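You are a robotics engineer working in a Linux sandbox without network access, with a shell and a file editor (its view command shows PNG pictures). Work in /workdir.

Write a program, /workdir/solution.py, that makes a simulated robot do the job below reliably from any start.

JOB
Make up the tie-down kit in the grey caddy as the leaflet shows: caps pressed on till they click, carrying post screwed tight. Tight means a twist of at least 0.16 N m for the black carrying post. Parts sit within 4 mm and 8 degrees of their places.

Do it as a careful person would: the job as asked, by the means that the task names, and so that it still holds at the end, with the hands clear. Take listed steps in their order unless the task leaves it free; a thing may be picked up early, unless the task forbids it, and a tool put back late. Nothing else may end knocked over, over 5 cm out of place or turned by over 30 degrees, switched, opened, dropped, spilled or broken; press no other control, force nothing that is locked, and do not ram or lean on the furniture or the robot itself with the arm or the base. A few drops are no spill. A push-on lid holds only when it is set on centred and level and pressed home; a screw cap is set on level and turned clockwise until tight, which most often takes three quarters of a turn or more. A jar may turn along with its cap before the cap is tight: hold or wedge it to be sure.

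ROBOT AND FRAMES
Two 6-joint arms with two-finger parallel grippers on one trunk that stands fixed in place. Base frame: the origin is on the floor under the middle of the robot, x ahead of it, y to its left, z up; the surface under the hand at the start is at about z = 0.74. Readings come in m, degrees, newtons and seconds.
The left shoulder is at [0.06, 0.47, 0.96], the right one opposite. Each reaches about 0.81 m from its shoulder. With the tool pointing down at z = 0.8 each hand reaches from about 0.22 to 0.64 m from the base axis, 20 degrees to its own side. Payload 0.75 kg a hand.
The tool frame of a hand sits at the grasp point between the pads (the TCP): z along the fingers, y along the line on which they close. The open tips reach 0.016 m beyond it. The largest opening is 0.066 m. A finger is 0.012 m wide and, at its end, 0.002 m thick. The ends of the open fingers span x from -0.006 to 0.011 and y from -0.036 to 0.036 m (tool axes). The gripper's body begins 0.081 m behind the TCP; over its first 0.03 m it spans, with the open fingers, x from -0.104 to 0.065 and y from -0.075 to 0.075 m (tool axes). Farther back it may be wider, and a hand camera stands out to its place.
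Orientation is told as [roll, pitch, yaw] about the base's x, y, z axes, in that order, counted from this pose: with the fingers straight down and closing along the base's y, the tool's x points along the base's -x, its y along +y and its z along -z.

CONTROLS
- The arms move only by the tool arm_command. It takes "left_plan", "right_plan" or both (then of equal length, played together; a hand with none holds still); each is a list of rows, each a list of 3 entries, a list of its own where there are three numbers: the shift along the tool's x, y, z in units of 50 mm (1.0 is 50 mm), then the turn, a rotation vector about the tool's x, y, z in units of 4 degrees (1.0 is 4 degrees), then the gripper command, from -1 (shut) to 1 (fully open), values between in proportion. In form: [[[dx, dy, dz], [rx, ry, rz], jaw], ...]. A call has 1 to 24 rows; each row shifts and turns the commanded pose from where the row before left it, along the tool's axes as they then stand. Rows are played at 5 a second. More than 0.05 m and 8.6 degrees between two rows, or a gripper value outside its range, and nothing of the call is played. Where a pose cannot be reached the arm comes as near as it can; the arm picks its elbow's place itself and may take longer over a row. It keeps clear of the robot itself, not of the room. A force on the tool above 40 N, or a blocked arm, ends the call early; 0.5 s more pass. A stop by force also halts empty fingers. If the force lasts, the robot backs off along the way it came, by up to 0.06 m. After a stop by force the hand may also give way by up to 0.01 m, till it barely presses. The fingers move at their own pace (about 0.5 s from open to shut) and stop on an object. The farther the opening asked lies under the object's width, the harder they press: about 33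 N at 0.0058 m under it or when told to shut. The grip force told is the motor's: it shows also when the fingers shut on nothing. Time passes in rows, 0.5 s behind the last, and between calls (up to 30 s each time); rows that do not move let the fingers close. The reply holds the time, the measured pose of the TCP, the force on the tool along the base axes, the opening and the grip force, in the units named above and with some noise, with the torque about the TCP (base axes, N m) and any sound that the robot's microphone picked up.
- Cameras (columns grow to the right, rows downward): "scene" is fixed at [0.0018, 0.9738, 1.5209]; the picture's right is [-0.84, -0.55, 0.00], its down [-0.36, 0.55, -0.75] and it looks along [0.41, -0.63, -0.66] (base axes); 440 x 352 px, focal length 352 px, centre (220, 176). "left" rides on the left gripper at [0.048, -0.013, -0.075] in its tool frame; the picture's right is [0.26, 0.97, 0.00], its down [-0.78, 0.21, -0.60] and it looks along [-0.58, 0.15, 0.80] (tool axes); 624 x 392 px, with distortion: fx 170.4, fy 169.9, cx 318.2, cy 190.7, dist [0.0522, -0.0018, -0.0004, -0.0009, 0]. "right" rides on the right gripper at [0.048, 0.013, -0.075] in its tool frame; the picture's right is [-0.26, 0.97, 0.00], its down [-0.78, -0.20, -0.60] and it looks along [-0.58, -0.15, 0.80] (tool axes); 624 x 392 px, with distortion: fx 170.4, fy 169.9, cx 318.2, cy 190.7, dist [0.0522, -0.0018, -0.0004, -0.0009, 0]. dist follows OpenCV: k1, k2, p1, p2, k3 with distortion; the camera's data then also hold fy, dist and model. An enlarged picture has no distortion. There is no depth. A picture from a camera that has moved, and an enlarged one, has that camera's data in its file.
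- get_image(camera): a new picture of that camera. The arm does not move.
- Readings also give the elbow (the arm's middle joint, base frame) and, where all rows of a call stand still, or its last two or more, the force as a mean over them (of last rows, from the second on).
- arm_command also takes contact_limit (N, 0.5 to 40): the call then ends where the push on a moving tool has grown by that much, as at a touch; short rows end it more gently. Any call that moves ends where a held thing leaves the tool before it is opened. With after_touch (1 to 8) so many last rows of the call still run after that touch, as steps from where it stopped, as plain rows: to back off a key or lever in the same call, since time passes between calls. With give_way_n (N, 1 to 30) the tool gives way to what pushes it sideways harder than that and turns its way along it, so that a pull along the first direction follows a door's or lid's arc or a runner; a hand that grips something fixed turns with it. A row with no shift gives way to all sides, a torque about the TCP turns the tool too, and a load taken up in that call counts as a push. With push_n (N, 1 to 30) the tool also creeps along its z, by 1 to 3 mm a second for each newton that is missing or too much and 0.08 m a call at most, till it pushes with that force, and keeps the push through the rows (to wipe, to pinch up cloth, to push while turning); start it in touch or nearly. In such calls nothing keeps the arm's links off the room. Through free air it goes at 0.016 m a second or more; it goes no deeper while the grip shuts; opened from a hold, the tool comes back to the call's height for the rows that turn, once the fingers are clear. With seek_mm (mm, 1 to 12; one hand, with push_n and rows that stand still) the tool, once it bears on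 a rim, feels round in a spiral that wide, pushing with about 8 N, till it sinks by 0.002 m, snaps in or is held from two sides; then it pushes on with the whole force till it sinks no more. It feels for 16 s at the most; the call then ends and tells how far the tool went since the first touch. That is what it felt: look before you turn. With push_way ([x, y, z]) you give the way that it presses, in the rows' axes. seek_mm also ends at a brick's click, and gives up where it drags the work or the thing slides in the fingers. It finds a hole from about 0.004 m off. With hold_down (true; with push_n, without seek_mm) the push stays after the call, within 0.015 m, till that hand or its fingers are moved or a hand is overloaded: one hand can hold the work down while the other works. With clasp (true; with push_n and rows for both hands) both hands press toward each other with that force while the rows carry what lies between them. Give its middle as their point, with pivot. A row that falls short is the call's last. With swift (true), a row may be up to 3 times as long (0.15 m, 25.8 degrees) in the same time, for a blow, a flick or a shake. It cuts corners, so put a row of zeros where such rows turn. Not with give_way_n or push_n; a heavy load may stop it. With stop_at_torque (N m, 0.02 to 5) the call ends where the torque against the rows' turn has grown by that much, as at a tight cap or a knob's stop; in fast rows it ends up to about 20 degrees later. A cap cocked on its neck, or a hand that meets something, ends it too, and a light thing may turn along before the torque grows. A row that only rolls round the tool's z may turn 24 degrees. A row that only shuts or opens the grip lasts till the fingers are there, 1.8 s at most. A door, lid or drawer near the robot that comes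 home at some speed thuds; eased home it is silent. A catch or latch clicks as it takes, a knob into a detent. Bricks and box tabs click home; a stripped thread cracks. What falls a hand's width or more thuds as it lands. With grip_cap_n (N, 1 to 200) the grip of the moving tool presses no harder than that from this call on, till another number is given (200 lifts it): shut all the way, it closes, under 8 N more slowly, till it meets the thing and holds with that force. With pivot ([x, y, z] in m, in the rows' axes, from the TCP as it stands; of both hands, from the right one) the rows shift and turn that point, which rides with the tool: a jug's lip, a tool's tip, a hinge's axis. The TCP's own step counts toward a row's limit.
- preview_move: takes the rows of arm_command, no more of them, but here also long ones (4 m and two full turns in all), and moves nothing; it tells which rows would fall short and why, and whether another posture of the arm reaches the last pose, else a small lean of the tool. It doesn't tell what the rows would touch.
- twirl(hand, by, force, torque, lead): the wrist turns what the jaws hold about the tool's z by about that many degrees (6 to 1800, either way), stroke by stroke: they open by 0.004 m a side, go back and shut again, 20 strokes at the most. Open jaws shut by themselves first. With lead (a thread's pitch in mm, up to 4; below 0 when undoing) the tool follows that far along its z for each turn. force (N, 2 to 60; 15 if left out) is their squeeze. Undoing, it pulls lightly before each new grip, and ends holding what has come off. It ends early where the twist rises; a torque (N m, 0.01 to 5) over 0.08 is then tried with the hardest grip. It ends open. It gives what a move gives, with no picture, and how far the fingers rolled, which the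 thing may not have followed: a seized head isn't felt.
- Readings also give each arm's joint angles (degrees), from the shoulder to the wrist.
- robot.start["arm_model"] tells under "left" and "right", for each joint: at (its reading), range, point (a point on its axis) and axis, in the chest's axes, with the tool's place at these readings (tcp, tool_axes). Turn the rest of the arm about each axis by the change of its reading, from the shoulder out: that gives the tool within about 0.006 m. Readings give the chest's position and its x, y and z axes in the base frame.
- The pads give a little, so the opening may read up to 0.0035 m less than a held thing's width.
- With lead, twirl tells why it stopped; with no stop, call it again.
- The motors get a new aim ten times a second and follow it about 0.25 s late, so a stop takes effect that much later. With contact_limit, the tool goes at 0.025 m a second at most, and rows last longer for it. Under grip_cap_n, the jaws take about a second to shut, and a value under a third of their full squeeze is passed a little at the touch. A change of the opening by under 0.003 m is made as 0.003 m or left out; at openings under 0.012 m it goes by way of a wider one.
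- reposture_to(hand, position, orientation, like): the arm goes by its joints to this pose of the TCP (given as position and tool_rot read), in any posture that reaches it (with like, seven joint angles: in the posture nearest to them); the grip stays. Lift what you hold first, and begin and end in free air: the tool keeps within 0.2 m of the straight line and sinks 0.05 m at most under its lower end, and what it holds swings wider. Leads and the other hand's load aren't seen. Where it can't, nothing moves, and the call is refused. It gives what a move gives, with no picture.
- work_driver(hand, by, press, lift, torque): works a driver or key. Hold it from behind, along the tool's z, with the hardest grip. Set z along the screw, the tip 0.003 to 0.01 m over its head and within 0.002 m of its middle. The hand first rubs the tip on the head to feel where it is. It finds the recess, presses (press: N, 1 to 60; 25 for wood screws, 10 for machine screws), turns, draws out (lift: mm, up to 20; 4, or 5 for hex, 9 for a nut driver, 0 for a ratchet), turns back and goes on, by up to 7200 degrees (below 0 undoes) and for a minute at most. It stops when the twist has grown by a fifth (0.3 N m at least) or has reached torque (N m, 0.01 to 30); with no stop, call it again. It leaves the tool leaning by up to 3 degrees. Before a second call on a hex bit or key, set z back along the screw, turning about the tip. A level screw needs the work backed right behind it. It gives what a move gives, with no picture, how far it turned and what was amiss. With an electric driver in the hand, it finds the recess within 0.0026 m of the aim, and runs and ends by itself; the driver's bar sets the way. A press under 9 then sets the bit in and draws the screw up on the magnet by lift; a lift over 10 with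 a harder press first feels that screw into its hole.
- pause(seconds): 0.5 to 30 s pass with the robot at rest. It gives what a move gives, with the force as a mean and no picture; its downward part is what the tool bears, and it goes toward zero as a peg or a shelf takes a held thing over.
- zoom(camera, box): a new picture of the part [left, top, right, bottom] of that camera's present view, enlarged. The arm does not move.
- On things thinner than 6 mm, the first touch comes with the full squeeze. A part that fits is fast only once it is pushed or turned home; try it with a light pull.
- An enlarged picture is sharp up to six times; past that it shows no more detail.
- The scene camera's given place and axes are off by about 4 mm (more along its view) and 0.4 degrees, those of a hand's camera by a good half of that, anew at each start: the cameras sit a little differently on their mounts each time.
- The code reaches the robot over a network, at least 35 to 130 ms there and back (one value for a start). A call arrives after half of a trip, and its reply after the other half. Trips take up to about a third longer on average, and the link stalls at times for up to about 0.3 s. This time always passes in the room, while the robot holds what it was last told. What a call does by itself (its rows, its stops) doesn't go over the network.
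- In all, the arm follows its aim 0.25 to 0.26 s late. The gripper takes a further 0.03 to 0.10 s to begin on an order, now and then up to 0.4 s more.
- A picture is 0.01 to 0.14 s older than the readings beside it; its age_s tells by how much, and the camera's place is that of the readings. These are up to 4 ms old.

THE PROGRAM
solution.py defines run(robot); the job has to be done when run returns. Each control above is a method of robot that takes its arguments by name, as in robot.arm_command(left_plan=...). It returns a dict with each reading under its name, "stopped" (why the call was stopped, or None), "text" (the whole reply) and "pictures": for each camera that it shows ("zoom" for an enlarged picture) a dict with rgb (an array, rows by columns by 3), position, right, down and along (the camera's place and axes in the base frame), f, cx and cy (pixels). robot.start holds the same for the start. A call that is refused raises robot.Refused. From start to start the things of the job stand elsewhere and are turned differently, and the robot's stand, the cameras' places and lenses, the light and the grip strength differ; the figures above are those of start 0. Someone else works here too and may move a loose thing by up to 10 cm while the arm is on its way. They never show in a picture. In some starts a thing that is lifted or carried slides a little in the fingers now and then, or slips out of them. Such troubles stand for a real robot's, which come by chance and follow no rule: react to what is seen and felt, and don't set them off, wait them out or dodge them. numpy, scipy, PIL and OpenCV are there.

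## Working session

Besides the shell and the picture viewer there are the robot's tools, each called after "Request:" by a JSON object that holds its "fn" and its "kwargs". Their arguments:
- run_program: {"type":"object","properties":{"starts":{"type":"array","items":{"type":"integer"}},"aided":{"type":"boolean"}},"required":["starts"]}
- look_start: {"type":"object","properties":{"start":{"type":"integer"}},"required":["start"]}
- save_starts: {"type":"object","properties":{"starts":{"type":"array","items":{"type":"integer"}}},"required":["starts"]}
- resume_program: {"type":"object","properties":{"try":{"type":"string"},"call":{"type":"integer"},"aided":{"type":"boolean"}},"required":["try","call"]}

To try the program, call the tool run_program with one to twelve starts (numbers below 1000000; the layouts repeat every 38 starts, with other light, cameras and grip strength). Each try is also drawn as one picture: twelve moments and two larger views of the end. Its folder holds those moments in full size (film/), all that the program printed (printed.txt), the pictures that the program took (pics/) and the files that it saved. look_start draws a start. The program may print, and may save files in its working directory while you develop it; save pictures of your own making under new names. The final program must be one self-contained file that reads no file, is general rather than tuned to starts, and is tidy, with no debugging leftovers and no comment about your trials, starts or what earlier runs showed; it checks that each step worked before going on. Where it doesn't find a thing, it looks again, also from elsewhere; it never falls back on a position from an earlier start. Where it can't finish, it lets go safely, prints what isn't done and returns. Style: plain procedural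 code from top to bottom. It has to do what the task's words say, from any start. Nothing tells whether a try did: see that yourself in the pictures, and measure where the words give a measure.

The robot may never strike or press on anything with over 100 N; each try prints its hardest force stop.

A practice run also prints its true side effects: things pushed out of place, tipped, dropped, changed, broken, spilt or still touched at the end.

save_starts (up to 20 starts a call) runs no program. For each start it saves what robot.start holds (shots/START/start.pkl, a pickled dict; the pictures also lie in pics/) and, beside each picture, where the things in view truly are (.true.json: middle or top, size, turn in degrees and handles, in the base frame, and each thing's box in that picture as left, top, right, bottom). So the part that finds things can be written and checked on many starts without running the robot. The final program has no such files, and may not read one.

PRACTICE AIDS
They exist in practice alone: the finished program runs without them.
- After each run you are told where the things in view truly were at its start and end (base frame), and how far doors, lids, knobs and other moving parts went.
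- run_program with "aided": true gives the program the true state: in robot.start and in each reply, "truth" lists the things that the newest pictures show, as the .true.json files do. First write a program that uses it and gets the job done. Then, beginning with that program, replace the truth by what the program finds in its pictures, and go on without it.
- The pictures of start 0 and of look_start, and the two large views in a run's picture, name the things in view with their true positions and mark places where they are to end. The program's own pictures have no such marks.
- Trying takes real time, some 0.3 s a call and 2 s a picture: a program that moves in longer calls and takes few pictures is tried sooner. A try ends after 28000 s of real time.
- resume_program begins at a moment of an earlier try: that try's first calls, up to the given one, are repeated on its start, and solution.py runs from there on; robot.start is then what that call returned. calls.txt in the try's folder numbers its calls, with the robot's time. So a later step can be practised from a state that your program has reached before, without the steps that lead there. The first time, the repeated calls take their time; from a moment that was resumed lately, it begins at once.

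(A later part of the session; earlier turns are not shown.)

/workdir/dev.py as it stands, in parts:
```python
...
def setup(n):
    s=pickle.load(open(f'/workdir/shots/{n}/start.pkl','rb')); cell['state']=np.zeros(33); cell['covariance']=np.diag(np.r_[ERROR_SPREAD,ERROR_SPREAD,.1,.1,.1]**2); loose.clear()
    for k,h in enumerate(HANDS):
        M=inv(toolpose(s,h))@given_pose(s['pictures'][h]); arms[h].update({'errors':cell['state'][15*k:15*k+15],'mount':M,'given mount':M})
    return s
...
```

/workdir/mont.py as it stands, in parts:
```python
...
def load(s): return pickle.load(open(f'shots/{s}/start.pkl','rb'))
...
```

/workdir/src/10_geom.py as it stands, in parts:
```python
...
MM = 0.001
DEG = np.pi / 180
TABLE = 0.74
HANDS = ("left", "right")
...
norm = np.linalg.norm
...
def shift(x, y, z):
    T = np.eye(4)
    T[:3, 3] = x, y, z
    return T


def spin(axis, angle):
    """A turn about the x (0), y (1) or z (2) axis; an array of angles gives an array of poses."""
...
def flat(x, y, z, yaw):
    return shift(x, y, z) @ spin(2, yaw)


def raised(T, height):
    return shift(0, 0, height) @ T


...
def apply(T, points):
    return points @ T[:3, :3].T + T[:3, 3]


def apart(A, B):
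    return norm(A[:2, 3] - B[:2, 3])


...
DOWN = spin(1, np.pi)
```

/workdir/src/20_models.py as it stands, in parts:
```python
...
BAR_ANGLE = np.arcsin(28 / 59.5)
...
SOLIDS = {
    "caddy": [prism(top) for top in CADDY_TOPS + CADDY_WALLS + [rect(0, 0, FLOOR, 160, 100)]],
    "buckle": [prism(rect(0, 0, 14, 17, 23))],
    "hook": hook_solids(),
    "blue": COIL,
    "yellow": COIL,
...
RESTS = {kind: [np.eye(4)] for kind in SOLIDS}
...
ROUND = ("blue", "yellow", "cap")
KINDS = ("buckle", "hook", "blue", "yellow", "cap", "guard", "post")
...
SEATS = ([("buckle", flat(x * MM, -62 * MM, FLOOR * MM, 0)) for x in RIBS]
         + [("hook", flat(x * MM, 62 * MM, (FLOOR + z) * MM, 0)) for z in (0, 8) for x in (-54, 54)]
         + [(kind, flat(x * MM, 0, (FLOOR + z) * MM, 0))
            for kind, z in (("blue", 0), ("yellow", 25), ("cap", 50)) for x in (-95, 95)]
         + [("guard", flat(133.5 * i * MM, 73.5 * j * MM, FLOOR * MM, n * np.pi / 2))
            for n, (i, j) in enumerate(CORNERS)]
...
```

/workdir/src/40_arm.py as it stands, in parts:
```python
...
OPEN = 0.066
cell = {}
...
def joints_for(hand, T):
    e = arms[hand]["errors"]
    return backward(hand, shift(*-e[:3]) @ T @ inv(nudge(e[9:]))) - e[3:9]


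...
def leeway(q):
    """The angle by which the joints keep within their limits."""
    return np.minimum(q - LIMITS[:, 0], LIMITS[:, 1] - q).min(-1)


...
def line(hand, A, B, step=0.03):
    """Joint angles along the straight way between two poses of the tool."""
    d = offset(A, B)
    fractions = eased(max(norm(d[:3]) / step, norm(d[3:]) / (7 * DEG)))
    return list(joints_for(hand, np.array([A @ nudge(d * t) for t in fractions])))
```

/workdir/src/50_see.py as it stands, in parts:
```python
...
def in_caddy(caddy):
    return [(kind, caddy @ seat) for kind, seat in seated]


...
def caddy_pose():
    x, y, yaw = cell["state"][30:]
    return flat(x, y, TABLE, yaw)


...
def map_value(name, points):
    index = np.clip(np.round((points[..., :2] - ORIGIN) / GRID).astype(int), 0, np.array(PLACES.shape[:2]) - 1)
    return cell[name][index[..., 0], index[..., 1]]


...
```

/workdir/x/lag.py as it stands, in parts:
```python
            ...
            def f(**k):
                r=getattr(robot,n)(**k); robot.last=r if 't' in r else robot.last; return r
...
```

View /workdir/v/a.png

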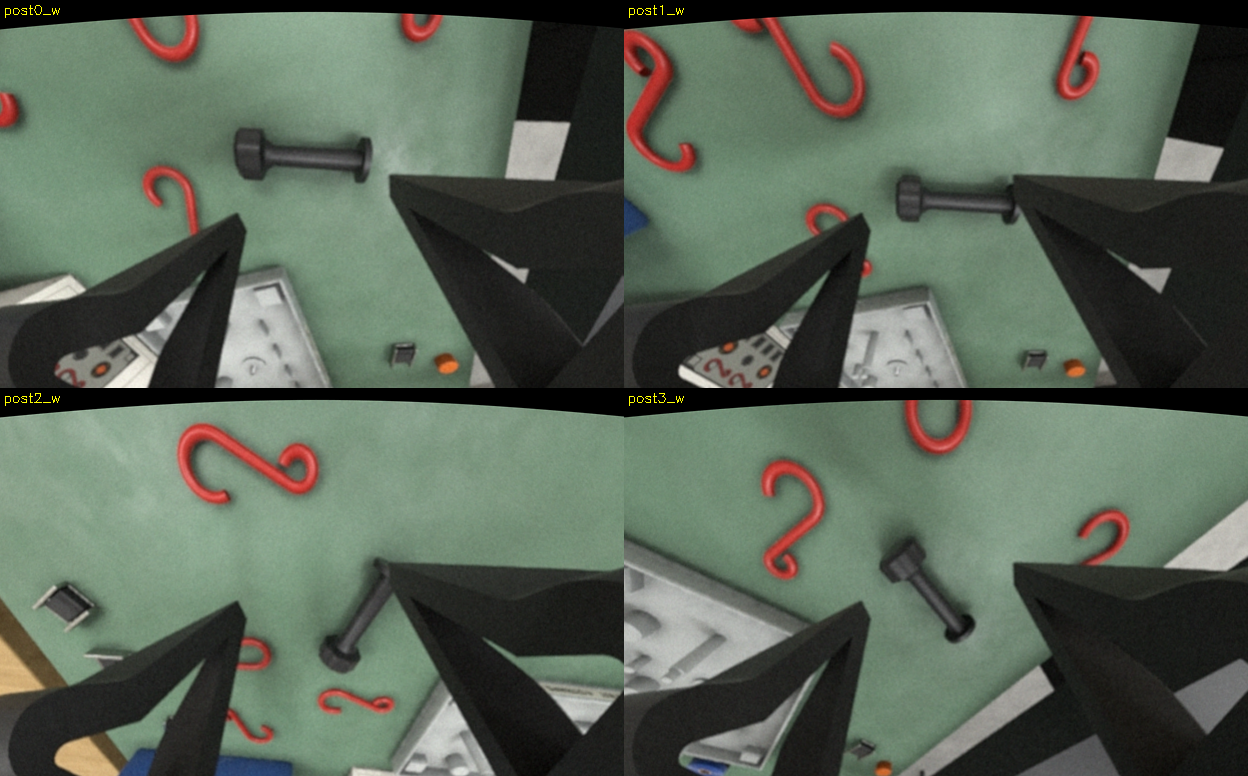

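```bash
cd /workdir; cat > src/60_plan.py <<'E'

# ---------------------------------------------------------------- room for the hands, and the choice of grasps

PINCH = np.array([3, 0, 12]) * MM
TIP = np.array([[-4, 0, 16], [10, 0, 16]]) * MM
TILTS = (0, -11, 11, -22, 22, -32, 32, -42, 42)
WIDTH = {"buckle": 34 * MM, "hook": 8 * MM, "blue": 54 * MM, "yellow": 54 * MM, "cap": 30 * MM, "guard": 4 * MM,
         "post": 37 * MM}
BLOCKED = 100.0


def grasp(x, y, z, toe, yaw, tilt):
    """The tool's pose in a part's frame: it pinches this point, but with its tips no lower than toe."""
    G = flat(x * MM, y * MM, z * MM, yaw * DEG) @ spin(1, tilt * DEG) @ DOWN @ shift(*-PINCH)
    return raised(G, max(0, toe * MM - apply(G, TIP)[:, 2].min()))


def bar_point(x):
    return x, 8.8 - (x + 29.3) * np.tan(BAR_ANGLE)


GRASPS = {
    "buckle": [grasp(0, -2, 7, 2.5, yaw, tilt) for yaw in (90, -90) for tilt in TILTS],
    "hook": [grasp(*bar_point(x), 4, 0.7, yaw - BAR_ANGLE / DEG, tilt) for x in (-5, -11) for yaw in (0, 180) for tilt in TILTS],
    "blue": [grasp(0, 0, 11, 5, 0, tilt) for tilt in TILTS],
    "yellow": [grasp(0, 0, 11, 5, 0, tilt) for tilt in TILTS],
    "cap": [grasp(0, 0, 7, 2.5, 0, tilt) for tilt in TILTS],
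    "guard": [grasp(x, y, 33, 26, yaw + turn, tilt) for x, y, yaw in ((-4, 19, 0), (19, -4, 90))
              for turn in (0, 180) for tilt in TILTS],
    "post": [grasp(0, 0, 89, 0, 0, tilt) for tilt in TILTS + (-52, 52, -62, 62, -72, 72)],
}
TURNS = {kind: spin(2, np.arange(0, 360, 15 if kind in ROUND + ("post",) else 360) * DEG) for kind in KINDS}


def wide_gap(kind):
    return min(OPEN, WIDTH[kind] + 16 * MM)


def easy_gap(kind):
    return max(WIDTH[kind] + 6 * MM, 14 * MM)


def hand_points(gap):
    """Points on the underside of a hand, in the tool frame."""
    fingers = [(x, side * (gap / MM / 2 + y), 16 - back)
               for back in (0, 4, 8, 13, 19, 26, 34, 43, 58, 84) for side in (-1, 1)
               for x in np.linspace(max(-22, -4 - 0.31 * back), min(27, 10 + 0.25 * back), 4)
               for y in (min(0.09 * back, 5), min(27, 2 + 0.43 * back))]
    body = [(x, y, z) for x0, x1, half, z in ((-22, 22, 75, -81), (35, 65, 28, -74), (-104, -40, 36, -100), (-104, -104, 36, -150))
            for x in np.linspace(x0, x1, 5) for y in np.linspace(-half, half, half // 6)]
    return np.unique(np.array(fingers + body), axis=0) * MM


def draw_heights(skip=None):
    """Maps, to the millimetre, how high the known things stand, and how deep each place lies in unknown ground."""
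    caddy = caddy_pose()
    pieces = [(apply(pose, solid), 1) for kind, pose in [("caddy", caddy)] + in_caddy(caddy) for solid in SOLIDS[kind]]
    pieces += [(apply(part["pose"], np.vstack(SOLIDS[part["kind"]])), 7) for part in loose if part is not skip]
    heights = np.zeros((1000, 2000), np.float32)
    for points, margin in sorted(pieces, key=lambda piece: piece[0][:, 2].max()):
        hull = cv2.convexHull(np.round((points[:, :2] - ORIGIN) / MM)[:, ::-1].astype(np.int32))
        cv2.fillConvexPoly(heights, hull, points[:, 2].max() - TABLE)
        cv2.polylines(heights, [hull], True, points[:, 2].max() - TABLE, margin)
    heights[:175] = 0.095
    cell["heights"] = heights
    cell["near"] = cv2.dilate(heights, cv2.getStructuringElement(cv2.MORPH_ELLIPSE, (9, 9)))
    cell["around"] = cv2.dilate(heights, np.ones((37, 37), np.uint8))
    cell["unknown"] = cv2.distanceTransform((~cell["bare"]).astype(np.uint8), cv2.DIST_L2, 3) * GRID


def height_at(name, points):
    index = np.clip(np.round((points[..., :2] - ORIGIN) / MM).astype(int), 0, [999, 1999])
    return cell[name][index[..., 0], index[..., 1]]


def placed(poses, points):
    return points @ np.swapaxes(poses[..., :3, :3], -1, -2) + poses[..., None, :3, 3]


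def overhang(X):
    """A cost for reaching over ground that was never seen bare; the robot's own side of the table is known."""
    depth = map_value("unknown", X) * (X[..., 0] > 0.24)
    slack = np.clip((X[..., 2] - TABLE - 0.07) * 0.3, 0, None) + 0.005
    return (np.clip(depth - slack, 0, None).max(-1) / 0.02) ** 1.5


def costs(hand, poses, gap):
    """How awkward it is to have the tool in each of these poses, with the fingers so far apart."""
    q = joints_for(hand, poses)
    room = np.minimum(leeway(q), leeway(joints_for(hand, raised(poses, 0.06))))
    ok = (room > 0) & (np.abs(poses[..., 2, 1]) < 0.12) & (poses[..., 2, 2] < -0.25)
    points = hand_points(gap)
    X = placed(poses[ok], points)
    over = X[..., 2] - TABLE - np.where(points[:, 2] < -0.05, 0.008, 0)
    result = np.full(ok.shape, BLOCKED)
    result[ok] = (BLOCKED * (over < height_at("heights", X) - 0.0005).any(-1)
                  + np.minimum((over < height_at("near", X) - 0.003).sum(-1) * 0.2, 1.5)
                  + 0.5 * (over < height_at("around", X) + 0.005)[:, points[:, 2] < -0.05].any(-1)
                  + overhang(X) + (np.arccos(np.clip(-poses[ok][:, 2, 2], -1, 1)) / (35 * DEG)) ** 2
                  + np.clip(1 - room[ok] / (20 * DEG), 0, 1) ** 2 * 1.5 + 0.05 * q[ok][:, 5] ** 2)
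    return result


def grasp_costs(kind, poses, gap):
    """The costs by pose of the part, hand, grasp and turn of a round part."""
    tools = np.array(poses)[:, None, None] @ TURNS[kind] @ np.array(GRASPS[kind])[:, None]
    return np.stack([costs(hand, tools, gap) for hand in HANDS], 1)


def free_spots():
    """Bare places of the table, well spread, where a part may be set down in between."""
    taken = ~cell["bare"] | (cell["near"][::4, ::4] > 0)
    room = cv2.distanceTransform((~taken).astype(np.uint8), cv2.DIST_L2, 5) * GRID
    worth = np.minimum(room, 0.085) * (room > 0.052) * (PLACES[..., 0] < 0.62) - 0.03 * np.abs(PLACES[..., 1])
    spots = []
    while len(spots) < 16 and worth.max() > 0:
        spots.append(PLACES.reshape(-1, 2)[worth.argmax()])
        worth[norm(PLACES - spots[-1], axis=2) < 0.05 + 0.25 * abs(spots[-1][1])] = 0
    return spots


def plan(part, seat):
    """The next leg of a part's way to its seat: the cost of the whole way, the hand, the tool's pose on the part
    and the part's pose on the table at the end of this leg (None where it goes straight to its seat)."""
    kind = part["kind"]
    draw_heights(skip=part)
    take = grasp_costs(kind, [part["pose"]], wide_gap(kind))[0]
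    finish = grasp_costs(kind, [caddy_pose() @ seat], easy_gap(kind))[0].min(-1)
    if kind == "post":
        finish = finish * 4 + BLOCKED * (np.array(GRASPS[kind])[:, 2, 2] > -0.8)
    onward, stop = finish, None
    if (take.min(-1) + finish).min() > 3:
        yaws = np.arange(0, 360, 360 if kind in ROUND else 20) * DEG
        stops = [flat(x, y, TABLE, yaw) @ rest for x, y in free_spots() for rest in RESTS[kind]
                 for yaw in (yaws[:1] if kind == "post" and rest[2, 2] > 0.9 else yaws)]
        if stops:
            there = grasp_costs(kind, stops, wide_gap(kind)).min(-1)
            via = np.full_like(finish, BLOCKED)
            for _ in range(2):
                ways = there + (there + np.minimum(finish, via)).min((1, 2), keepdims=True) + 2.5
                via = ways.min(0)
            if (take.min(-1) + via).min() < (take.min(-1) + finish).min():
                onward, stop = via, ways.argmin(0)
    total = take + onward[..., None]
    h, g, t = np.unravel_index(total.argmin(), total.shape)
    return total.min(), HANDS[h], TURNS[kind][t] @ GRASPS[kind][g], None if stop is None else stops[stop[h, g]]
E
cat > /tmp/a.py <<'E'
exec(open('dev.py').read())
import json,time
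NAME={'hook':'hook','blue strap':'blue','yellow':'yellow','cap':'cap','guard':'guard','buckle':'buckle'}
def layout(n):
    T={}
    for c in('left','right','scene'):
        for t in json.load(open(f'shots/{n}/pics/000_{c}.true.json'))['things']: T[(t['name'],tuple(t['centre']))]=t
    setup(n)
    for t in T.values():
        if 'caddy' in t['name']: cell['state'][30:]=*t['centre'][:2],t['yaw']*DEG
        else: loose.append(dict(kind=[v for k,v in NAME.items() if k in t['name']][0],pose=flat(*t['centre'][:2],TABLE,t['yaw']*DEG)))
    cell['bare']=(PLACES[...,0]>.18)&(PLACES[...,0]<.85)&(PLACES[...,1]>-.5)&(PLACES[...,1]<max(p['pose'][1,3] for p in loose)+.05)
    seated.clear()
for n in range(0,38):
    layout(n); out=[]; t=time.time(); ref=[p for p in loose if p['kind']=='buckle'][0]
    for kind,seat in SEATS:
        c=[p for p in loose if p['kind']==kind]
        if not c:
            draw_heights(); f=grasp_costs(kind,[caddy_pose()@seat],easy_gap(kind)); out.append('(%s%.1f)'%(kind[0],f.min()))
        else:
            cost,h,G,stop=plan(c[0],seat); loose[:]=[p for p in loose if p is not c[0]]
            out.append('%s%s%s%.1f'%(kind[0],h[0].upper(),'' if stop is None else '>',cost))
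        seated.append((kind,seat))
    print(n,(cell['state'][30:]/[MM,MM,DEG]).round(),' '.join(out),'%.0fs'%(time.time()-t),flush=True)
E
python3 /tmp/a.py
```

```text
0 [454. 263. -91.] bL0.2 bR>2.9 bR>3.4 (b0.0) hL2.5 hR>2.9 hL0.8 hR>3.5 bL0.2 bL0.0 yL0.8 yL0.0 (c0.0) (c0.0) gL0.4 gL0.3 gL0.1 gL0.0 (p0.0) 2s
1 [460. 200. -90.] bL1.1 bL0.8 bL0.3 (b0.0) hR>3.6 hR>3.0 hL100.1 hR>3.9 bL0.0 bL0.3 yL0.0 yL0.0 (c0.0) (c0.0) gL1.5 gL0.2 gL0.0 gL0.2 (p0.0) 3s
2 [547. 212. -90.] bL1.1 bR>2.7 bL0.1 (b0.1) hR>3.4 hR101.9 hR>6.1 hR100.0 bL0.0 bL0.6 yL0.0 yL2.4 (c0.0) (c0.2) gL>7.6 gL0.3 gL0.4 gL0.2 (p0.0) 3s
3 [ 341.  273. -171.] bR>2.8 bR>2.8 bR>3.3 (b0.6) hL0.4 hL100.0 hR>2.5 hR>2.5 bL0.2 bL0.2 yL0.0 yL1.0 (c0.0) (c0.0) gL0.2 gL0.1 gL0.1 gL0.3 (p0.0) 2s
4 [410. 150. -90.] bL0.3 bR>3.1 bR>2.9 bL1.5 hR>6.2 hR>3.7 hR>3.7 hR>3.7 bL0.0 bL0.1 yL0.1 (y0.0) (c0.0) (c0.0) gL1.6 gL0.2 gL0.1 gL0.1 (p0.0) 2s
5 [525. 204. -91.] bL0.1 bR>2.9 bL0.2 (b0.0) hR>3.8 hR100.0 hR>6.0 hR100.1 bL0.0 bL4.3 yL0.2 yL0.9 (c0.0) (c0.1) gL3.2 gL0.6 gL2.7 gL0.1 (p0.0) 3s
6 [350.  87.  96.] bR1.9 bR>5.5 bL100.0 (b0.0) hR0.3 hR2.2 hR1.8 hR1.3 bL0.4 bL0.0 yL0.2 yL1.9 (c0.0) (c0.0) gL0.2 gL1.0 gL1.5 gL0.1 (p0.0) 1s
7 [496. 286.  89.] bR>3.3 bL0.1 bL0.9 (b0.0) hL0.9 hR>2.7 hR>5.7 hR>3.0 bL0.0 bL0.0 yL1.0 yL0.0 (c0.0) (c0.0) gL0.3 gL1.4 gL0.8 gL0.1 (p0.0) 2s
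8 [457. 174. 177.] bR>2.8 bR>2.7 bL1.0 (b0.1) hR>4.1 hR>2.7 hR>7.0 hL100.0 bL0.4 bL0.0 yL0.3 yL2.4 (c0.1) (c0.0) gL0.2 gL2.7 gL1.6 gL0.0 (p0.0) 3s
9 [460. 100. -90.] bR>2.8 bR>2.8 bR>2.7 (b0.2) hR>2.9 hR100.0 hR>3.0 hR>6.6 bL0.2 bL0.8 yL0.0 yL0.6 (c0.0) (c0.4) gL>4.0 gL0.0 gL0.0 gL0.5 (p0.0) 4s
10 [510. 200. -90.] bR>2.8 bR>2.8 bR>2.7 (b0.0) hR>3.9 hR100.2 hR>7.3 hR100.0 bL0.0 bL0.3 yL0.1 yL1.5 (c0.0) (c0.1) gL2.9 gL0.7 gL0.2 gL0.0 (p0.0) 3s
11 [428. 258. -90.] bR>5.1 bL0.5 bR>2.9 (b0.0) hL2.2 hL0.3 hR>5.0 hR>2.7 bL0.0 bL0.3 yL0.0 yL0.0 (c0.0) (c0.0) gL0.5 gL0.1 gL0.1 gL0.2 (p0.0) 2s
12 [510. 200. -90.] bL2.2 bL0.2 bL0.4 (b0.0) hR>2.8 hR100.0 hL100.2 hR101.1 bL0.0 bL2.5 yL0.0 yL0.2 (c0.0) (c0.1) gL>7.5 gL0.3 gL0.1 gL0.0 (p0.0) 3s
13 [470. 199. -94.] bL0.3 bR>2.7 bL0.2 (b0.0) hR>2.9 hR>3.1 hR>4.9 hR>3.2 bL0.0 bL0.1 yL0.0 yL0.3 (c0.0) (c0.0) gL1.5 gL0.1 gL0.1 gL0.1 (p0.0) 3s
14 [460. 304. 180.] bL0.1 bR>2.6 bR>2.7 (b0.1) hL0.0 hL1.2 hL>5.1 hR>3.7 bL0.2 bL0.0 yL0.1 yL0.0 (c0.0) (c0.0) gL0.2 gL0.6 gL0.4 gL0.1 (p0.0) 2s
15 [431. 341. -94.] bL1.5 bL100.0 bL0.0 (b0.0) hL0.4 hR>2.7 hR>4.3 hL100.1 bL0.0 bL2.8 yL0.2 yL0.0 (c0.0) (c0.0) gL0.3 gL0.0 gL0.2 gL0.1 (p0.0) 2s
16 [410. 250. -90.] bL0.3 bL2.1 bR>3.4 (b0.0) hR>2.9 hR>2.7 hR>5.5 hR>2.9 bL0.3 bL0.0 yL0.0 yL0.8 (c0.0) (c0.0) gL0.2 gL0.1 gL0.3 gL0.2 (p0.0) 2s
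17 [510. 150. -90.] bL2.7 bR>2.9 bL1.1 (b0.2) hR>3.9 hR100.0 hL100.5 hL200.0 bL0.0 bL0.8 yL0.0 yL0.7 (c0.0) (c0.3) gL100.0 gL0.5 gL0.3 gL0.3 (p0.0) 3s
18 [488. 252. -75.] bR>2.6 bL0.3 bR>2.7 (b0.0) hR>3.1 hR>3.6 hR>5.2 hR>2.8 bL0.0 bL0.1 yL0.3 yL0.2 (c0.0) (c0.0) gL1.7 gL0.0 gL0.6 gL0.1 (p0.0) 3s
19 [486. 186. -91.] bL0.1 bL1.7 bR>3.0 (b0.0) hR>2.8 hR>3.7 hR>4.3 hR>3.9 bL0.2 bL2.1 yL0.2 yL0.2 (c0.0) (c0.1) gL4.9 gL0.1 gL0.1 gL0.1 (p0.0) 3s
20 [440. 269. -83.] bL0.0 bL0.0 bL2.6 (b0.0) hL0.5 hR>2.8 hR>2.8 hR>4.9 bL0.0 bL0.0 yL0.0 yL0.2 (c0.0) (c0.0) gL0.6 gL0.4 gL0.2 gL0.3 (p0.0) 2s
21 [546.  93. -80.] bR>2.6 bR>4.8 bR>3.5 (b1.4) hR100.2 hR100.0 hL200.0 hR101.2 bL0.1 bL2.8 yL0.9 yL2.6 (c0.0) (c1.3) gL100.0 gL1.2 gL0.0 gL2.4 (p0.4) 4s
22 [460. 300. -90.] bL1.5 bL0.1 bL0.9 (b0.0) hR>5.1 hR>2.7 hL100.1 hR>2.8 bL0.0 bL0.0 yL1.2 yL0.0 (c0.0) (c0.0) gL0.5 gL0.2 gL0.0 gL0.2 (p0.0) 2s
23 [460. 250. -90.] bL2.9 bL0.4 bL0.2 (b0.0) hR>2.7 hR>2.9 hR>5.2 hR>3.3 bL1.6 bL0.0 yL0.3 yL0.3 (c0.0) (c0.0) gL0.6 gL0.1 gL0.1 gL0.0 (p0.0) 3s
24 [485. 142.  86.] bL2.1 bR>3.5 bR>3.1 (b0.1) hR>2.9 hR>2.9 hL100.1 hR>2.8 bL0.6 bL0.2 yL0.5 yL0.0 (c0.1) (c0.0) gL0.2 gL0.4 gL5.2 gL0.3 (p0.0) 3s
25 [503.  40. -91.] bR>3.2 bR>4.4 bL0.7 (b0.3) hR102.0 hR100.0 hR100.1 hR3.4 bL0.2 bL2.9 yL0.2 yL2.6 (c0.0) (c0.2) gL>3.7 gL0.6 gL0.2 gL2.5 (p0.4) 4s
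26 [377. 186.  92.] bL3.7 bL0.8 bR>3.1 (b0.0) hL0.7 hR>3.1 hR1.7 hL100.1 bL0.0 bL0.3 yL0.2 yL0.0 (c0.0) (c0.0) gL0.2 gL0.0 gL0.5 gL0.1 (p0.0) 2s
27 [412.  98. -89.] bR>3.0 bR>2.9 bL100.1 (b0.1) hR>4.7 hR3.6 hR>4.9 hR2.9 bL0.0 bL0.3 yL0.0 yL0.4 (c0.0) (c0.1) gL3.0 gL0.0 gL0.0 gL0.3 (p0.0) 2s
28 [453. 257. -91.] bL1.2 bR>2.6 bR>2.7 (b0.0) hL1.3 hR>2.7 hL100.1 hL100.1 bL0.4 bL0.0 yL0.0 yL1.2 (c0.0) (c0.0) gL0.6 gL0.2 gL0.0 gL0.1 (p0.0) 2s
29 [525. 274. -89.] bL0.1 bL0.4 bR>2.5 (b0.0) hL0.8 hR>4.6 hL100.1 hL100.7 bL0.3 bL0.1 yL0.0 yL0.3 (c0.0) (c0.0) gL1.5 gL0.3 gL0.2 gL100.0 (p0.0) 2s
30 [472. 235. -93.] bL1.6 bR>2.5 bR>2.7 (b0.0) hL1.6 hR>2.8 hR>6.9 hR>3.3 bL0.0 bL0.2 yL0.0 yL0.7 (c0.0) (c0.0) gL1.1 gL0.0 gL0.2 gL0.0 (p0.0) 3s
31 [410. 150. -90.] bR>3.2 bR>3.6 bR>3.0 (b0.0) hR>3.5 hR>3.5 hR>4.1 hR>3.5 bL1.5 bL0.1 yL0.0 yL0.3 (c0.0) (c0.0) gL1.6 gL0.1 gL0.1 gL0.1 (p0.0) 3s
32 [429. 245. -90.] bR>2.5 bL0.3 bR>2.5 (b0.0) hL2.2 hR>2.7 hL100.1 hR>2.9 bL0.3 bL0.1 yL0.1 yL0.0 (c0.0) (c0.0) gL0.5 gL0.0 gL1.1 gL0.0 (p0.0) 2s
33 [540. 299. -92.] bL0.2 bR>2.6 bR>2.7 (b0.0) hL3.0 hR>3.6 hR>5.3 hR>4.5 bL0.0 bL0.2 yL1.4 yL3.3 (c0.0) (c0.0) gL1.3 gL0.6 gL1.1 gL0.2 (p0.0) 3s
34 [481. 224. -92.] bR>2.7 bL100.0 bR>2.6 (b0.0) hL0.9 hR>3.0 hR>5.7 hR>3.0 bL0.3 bL0.1 yL0.0 yL0.1 (c0.0) (c0.0) gL1.3 gL0.0 gL0.2 gL0.3 (p0.0) 3s
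35 [534. 315. -88.] bR>2.7 bR>2.8 bR>2.9 (b0.0) hL1.3 hR>4.5 hL100.1 hL100.5 bL0.0 bL0.9 yL0.0 yL0.4 (c0.0) (c0.0) gL1.3 gL0.2 gL0.0 gL0.3 (p0.0) 3s
36 [459. 104. 180.] bL0.6 bL2.0 bR>3.0 bR>2.9 hR>4.3 hR>4.4 hR>4.7 hR>3.2 bL0.8 (b0.0) yL0.6 (y0.0) cL0.7 (c0.0) gL0.0 gL100.2 gL0.6 gL0.1 (p0.0) 3s
37 [528. 320. -91.] bL100.0 bL>7.4 bR>2.6 (b0.0) hL2.4 hL0.6 hR>2.9 hR>3.6 bL0.2 bL0.0 yL0.2 yL0.0 (c0.0) (c0.0) gL1.0 gL0.1 gL0.2 gL3.3 (p0.0) 2s
```

```bash
cd /workdir; python3 - <<'E'
s=open('src/60_plan.py').read()
a=s.index('PINCH = '); b=s.index('def draw_heights')
s=s[:a]+'''PINCH = np.array([3, 0, 12]) * MM
TIP = np.array([[-4, 0, 16], [10, 0, 16]]) * MM
TILTS = (0, 10, 20, 28, 35, 42, 49, 56)
BLOCKED = 100.0


def grasps(x, y, z, toe, yaws, width, cost=0.0, tilts=TILTS):
    """Ways to pinch a point of a part, with the fingertips no lower than toe; the tool leans about the closing line."""
    found = []
    for yaw in yaws:
        for tilt in sorted({sign * tilt for tilt in tilts for sign in (-1, 1)}):
            G = flat(x * MM, y * MM, z * MM, yaw * DEG) @ spin(1, tilt * DEG) @ DOWN @ shift(*-PINCH)
            found.append({"pose": raised(G, max(0, toe * MM - apply(G, TIP)[:, 2].min())), "width": width * MM, "cost": cost})
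    return found


GRASPS = {
    "buckle": (grasps(0, -2, 7, 2.5, (90, -90), 34)
               + grasps(12, 0, 6, 2, (0, 180), 46, 2.0) + grasps(-12, 0, 6, 2, (0, 180), 46, 2.0)),
    "hook": (grasps(-5, -4.2, 4, 0.7, (-28, 152), 8) + grasps(-11, -1, 4, 0.7, (-28, 152), 8, 0.1)
             + grasps(25.5, 0, 4, 0.7, (0, 180, 18, 198), 44, 1.2) + grasps(-34, 0, 4, 0.7, (15, 195, 45, 225), 28, 1.8)),
    "blue": grasps(0, 0, 11, 5, (0,), 54),
    "yellow": grasps(0, 0, 11, 5, (0,), 54),
    "cap": grasps(0, 0, 7, 2.5, (0,), 30),
    "guard": grasps(-4, 19, 33, 26, (0, 180), 4) + grasps(19, -4, 33, 26, (90, -90), 4),
    "post": grasps(0, 0, 89, 0, (0,), 37, 0.0, TILTS + (63, 70)),
}
TURNS = {kind: spin(2, np.arange(0, 360, 15 if kind in ROUND + ("post",) else 360) * DEG) for kind in KINDS}


def wide_gap(width):
    return np.minimum(OPEN, width + 13 * MM)


def easy_gap(width):
    return np.maximum(width + 5 * MM, 14 * MM)


def hand_outline():
    """Points on the underside of a shut hand, in the tool frame, and which way each moves as the fingers open."""
    fingers = [(x, side * y, 16 - back, side)
               for back in (0, 4, 8, 13, 19, 26, 34, 43, 58, 84) for side in (-1, 1)
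               for x in np.linspace(max(-22, -4 - 0.31 * back), min(27, 10 + 0.25 * back), 4)
               for y in (min(0.09 * back, 5), min(27, 2 + 0.43 * back))]
    body = [(x, y, z, 0) for x0, x1, half, z in ((-22, 22, 75, -81), (35, 65, 28, -74), (-104, -40, 36, -100), (-104, -104, 36, -150))
            for x in np.linspace(x0, x1, 5) for y in np.linspace(-half, half, half // 6)]
    points = np.unique(np.array(fingers + body), axis=0)
    return points[:, :3] * MM, points[:, 3:] * [0, 0.5, 0]


HAND_POINTS, OPENING = hand_outline()


'''+s[b:]
s=s.replace('''    points = hand_points(gap)
    X = placed(poses[ok], points)
    over = X[..., 2] - TABLE - np.where(points[:, 2] < -0.05, 0.008, 0)
''','''    X = placed(poses[ok], HAND_POINTS + OPENING * np.broadcast_to(gap, ok.shape)[ok][:, None, None])
    body = HAND_POINTS[:, 2] < -0.05
    over = X[..., 2] - TABLE - body * 0.006
''').replace('[:, points[:, 2] < -0.05]','[:, body]')
s=s.replace('''    tools = np.array(poses)[:, None, None] @ TURNS[kind] @ np.array(GRASPS[kind])[:, None]
    return np.stack([costs(hand, tools, gap) for hand in HANDS], 1)''','''    held, width, cost = (np.array([[grasp[key]] for grasp in GRASPS[kind]]) for key in ("pose", "width", "cost"))
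    tools = np.array(poses)[:, None, None] @ TURNS[kind] @ held
    return np.stack([costs(hand, tools, gap(width)) + cost / 2 for hand in HANDS], 1)''')
s=s.replace('wide_gap(kind)','wide_gap').replace('easy_gap(kind)','easy_gap')
s=s.replace("(np.array(GRASPS[kind])[:, 2, 2] > -0.8)","np.array([grasp[\"pose\"][2, 2] > -0.8 for grasp in GRASPS[kind]])")
s=s.replace("    return total.min(), HANDS[h], TURNS[kind][t] @ GRASPS[kind][g], None if stop is None else stops[stop[h, g]]","""    grasp = dict(GRASPS[kind][g], pose=TURNS[kind][t] @ GRASPS[kind][g]["pose"])
    return total.min(), HANDS[h], grasp, None if stop is None else stops[stop[h, g]]""")
open('src/60_plan.py','w').write(s)
E
python3 - <<'E'
s=open('/tmp/a.py').read()
a=s.index('for n in range(0,38)')
open('/workdir/lay2.py','w').write(s[:a])
E
cat > /tmp/a.py <<'E'
exec(open('lay2.py').read())
import copy
for n in range(0,38):
    layout(n); out=[]; t=time.time(); L=list(loose)
    for p in L:
        draw_heights(p); f=grasp_costs(p['kind'],[p['pose']],wide_gap)[0]
        if f.min()>4: out.append('pick %s %s %.1f'%(p['kind'],(p['pose'][:2,3]*1000).round(),f.min()))
    loose.clear()
    for k,(kind,seat) in enumerate(SEATS):
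        draw_heights(); f=grasp_costs(kind,[caddy_pose()@seat],easy_gap)[0]
        if f.min()>3.5: out.append('seat %s%d %s %.1f'%(kind,k,((caddy_pose()@seat)[:2,3]*1000).round(),f.min()))
        seated.append((kind,seat))
    if out: print(n,(cell['state'][30:]/[MM,MM,DEG]).round(),'; '.join(out),flush=True)
E
python3 /tmp/a.py
```

```text
12 [510. 200. -90.] pick hook [641. -67.] 100.0
15 [431. 341. -94.] pick buckle [603. -43.] 100.0
17 [510. 150. -90.] pick hook [651. -99.] 100.0; seat guard14 [584.  16.] 100.0
21 [546.  93. -80.] seat guard14 [642. -26.] 3.9
36 [459. 104. 180.] seat guard15 [592.  30.] 100.0
37 [528. 320. -91.] pick buckle [613.  44.] 100.0
```

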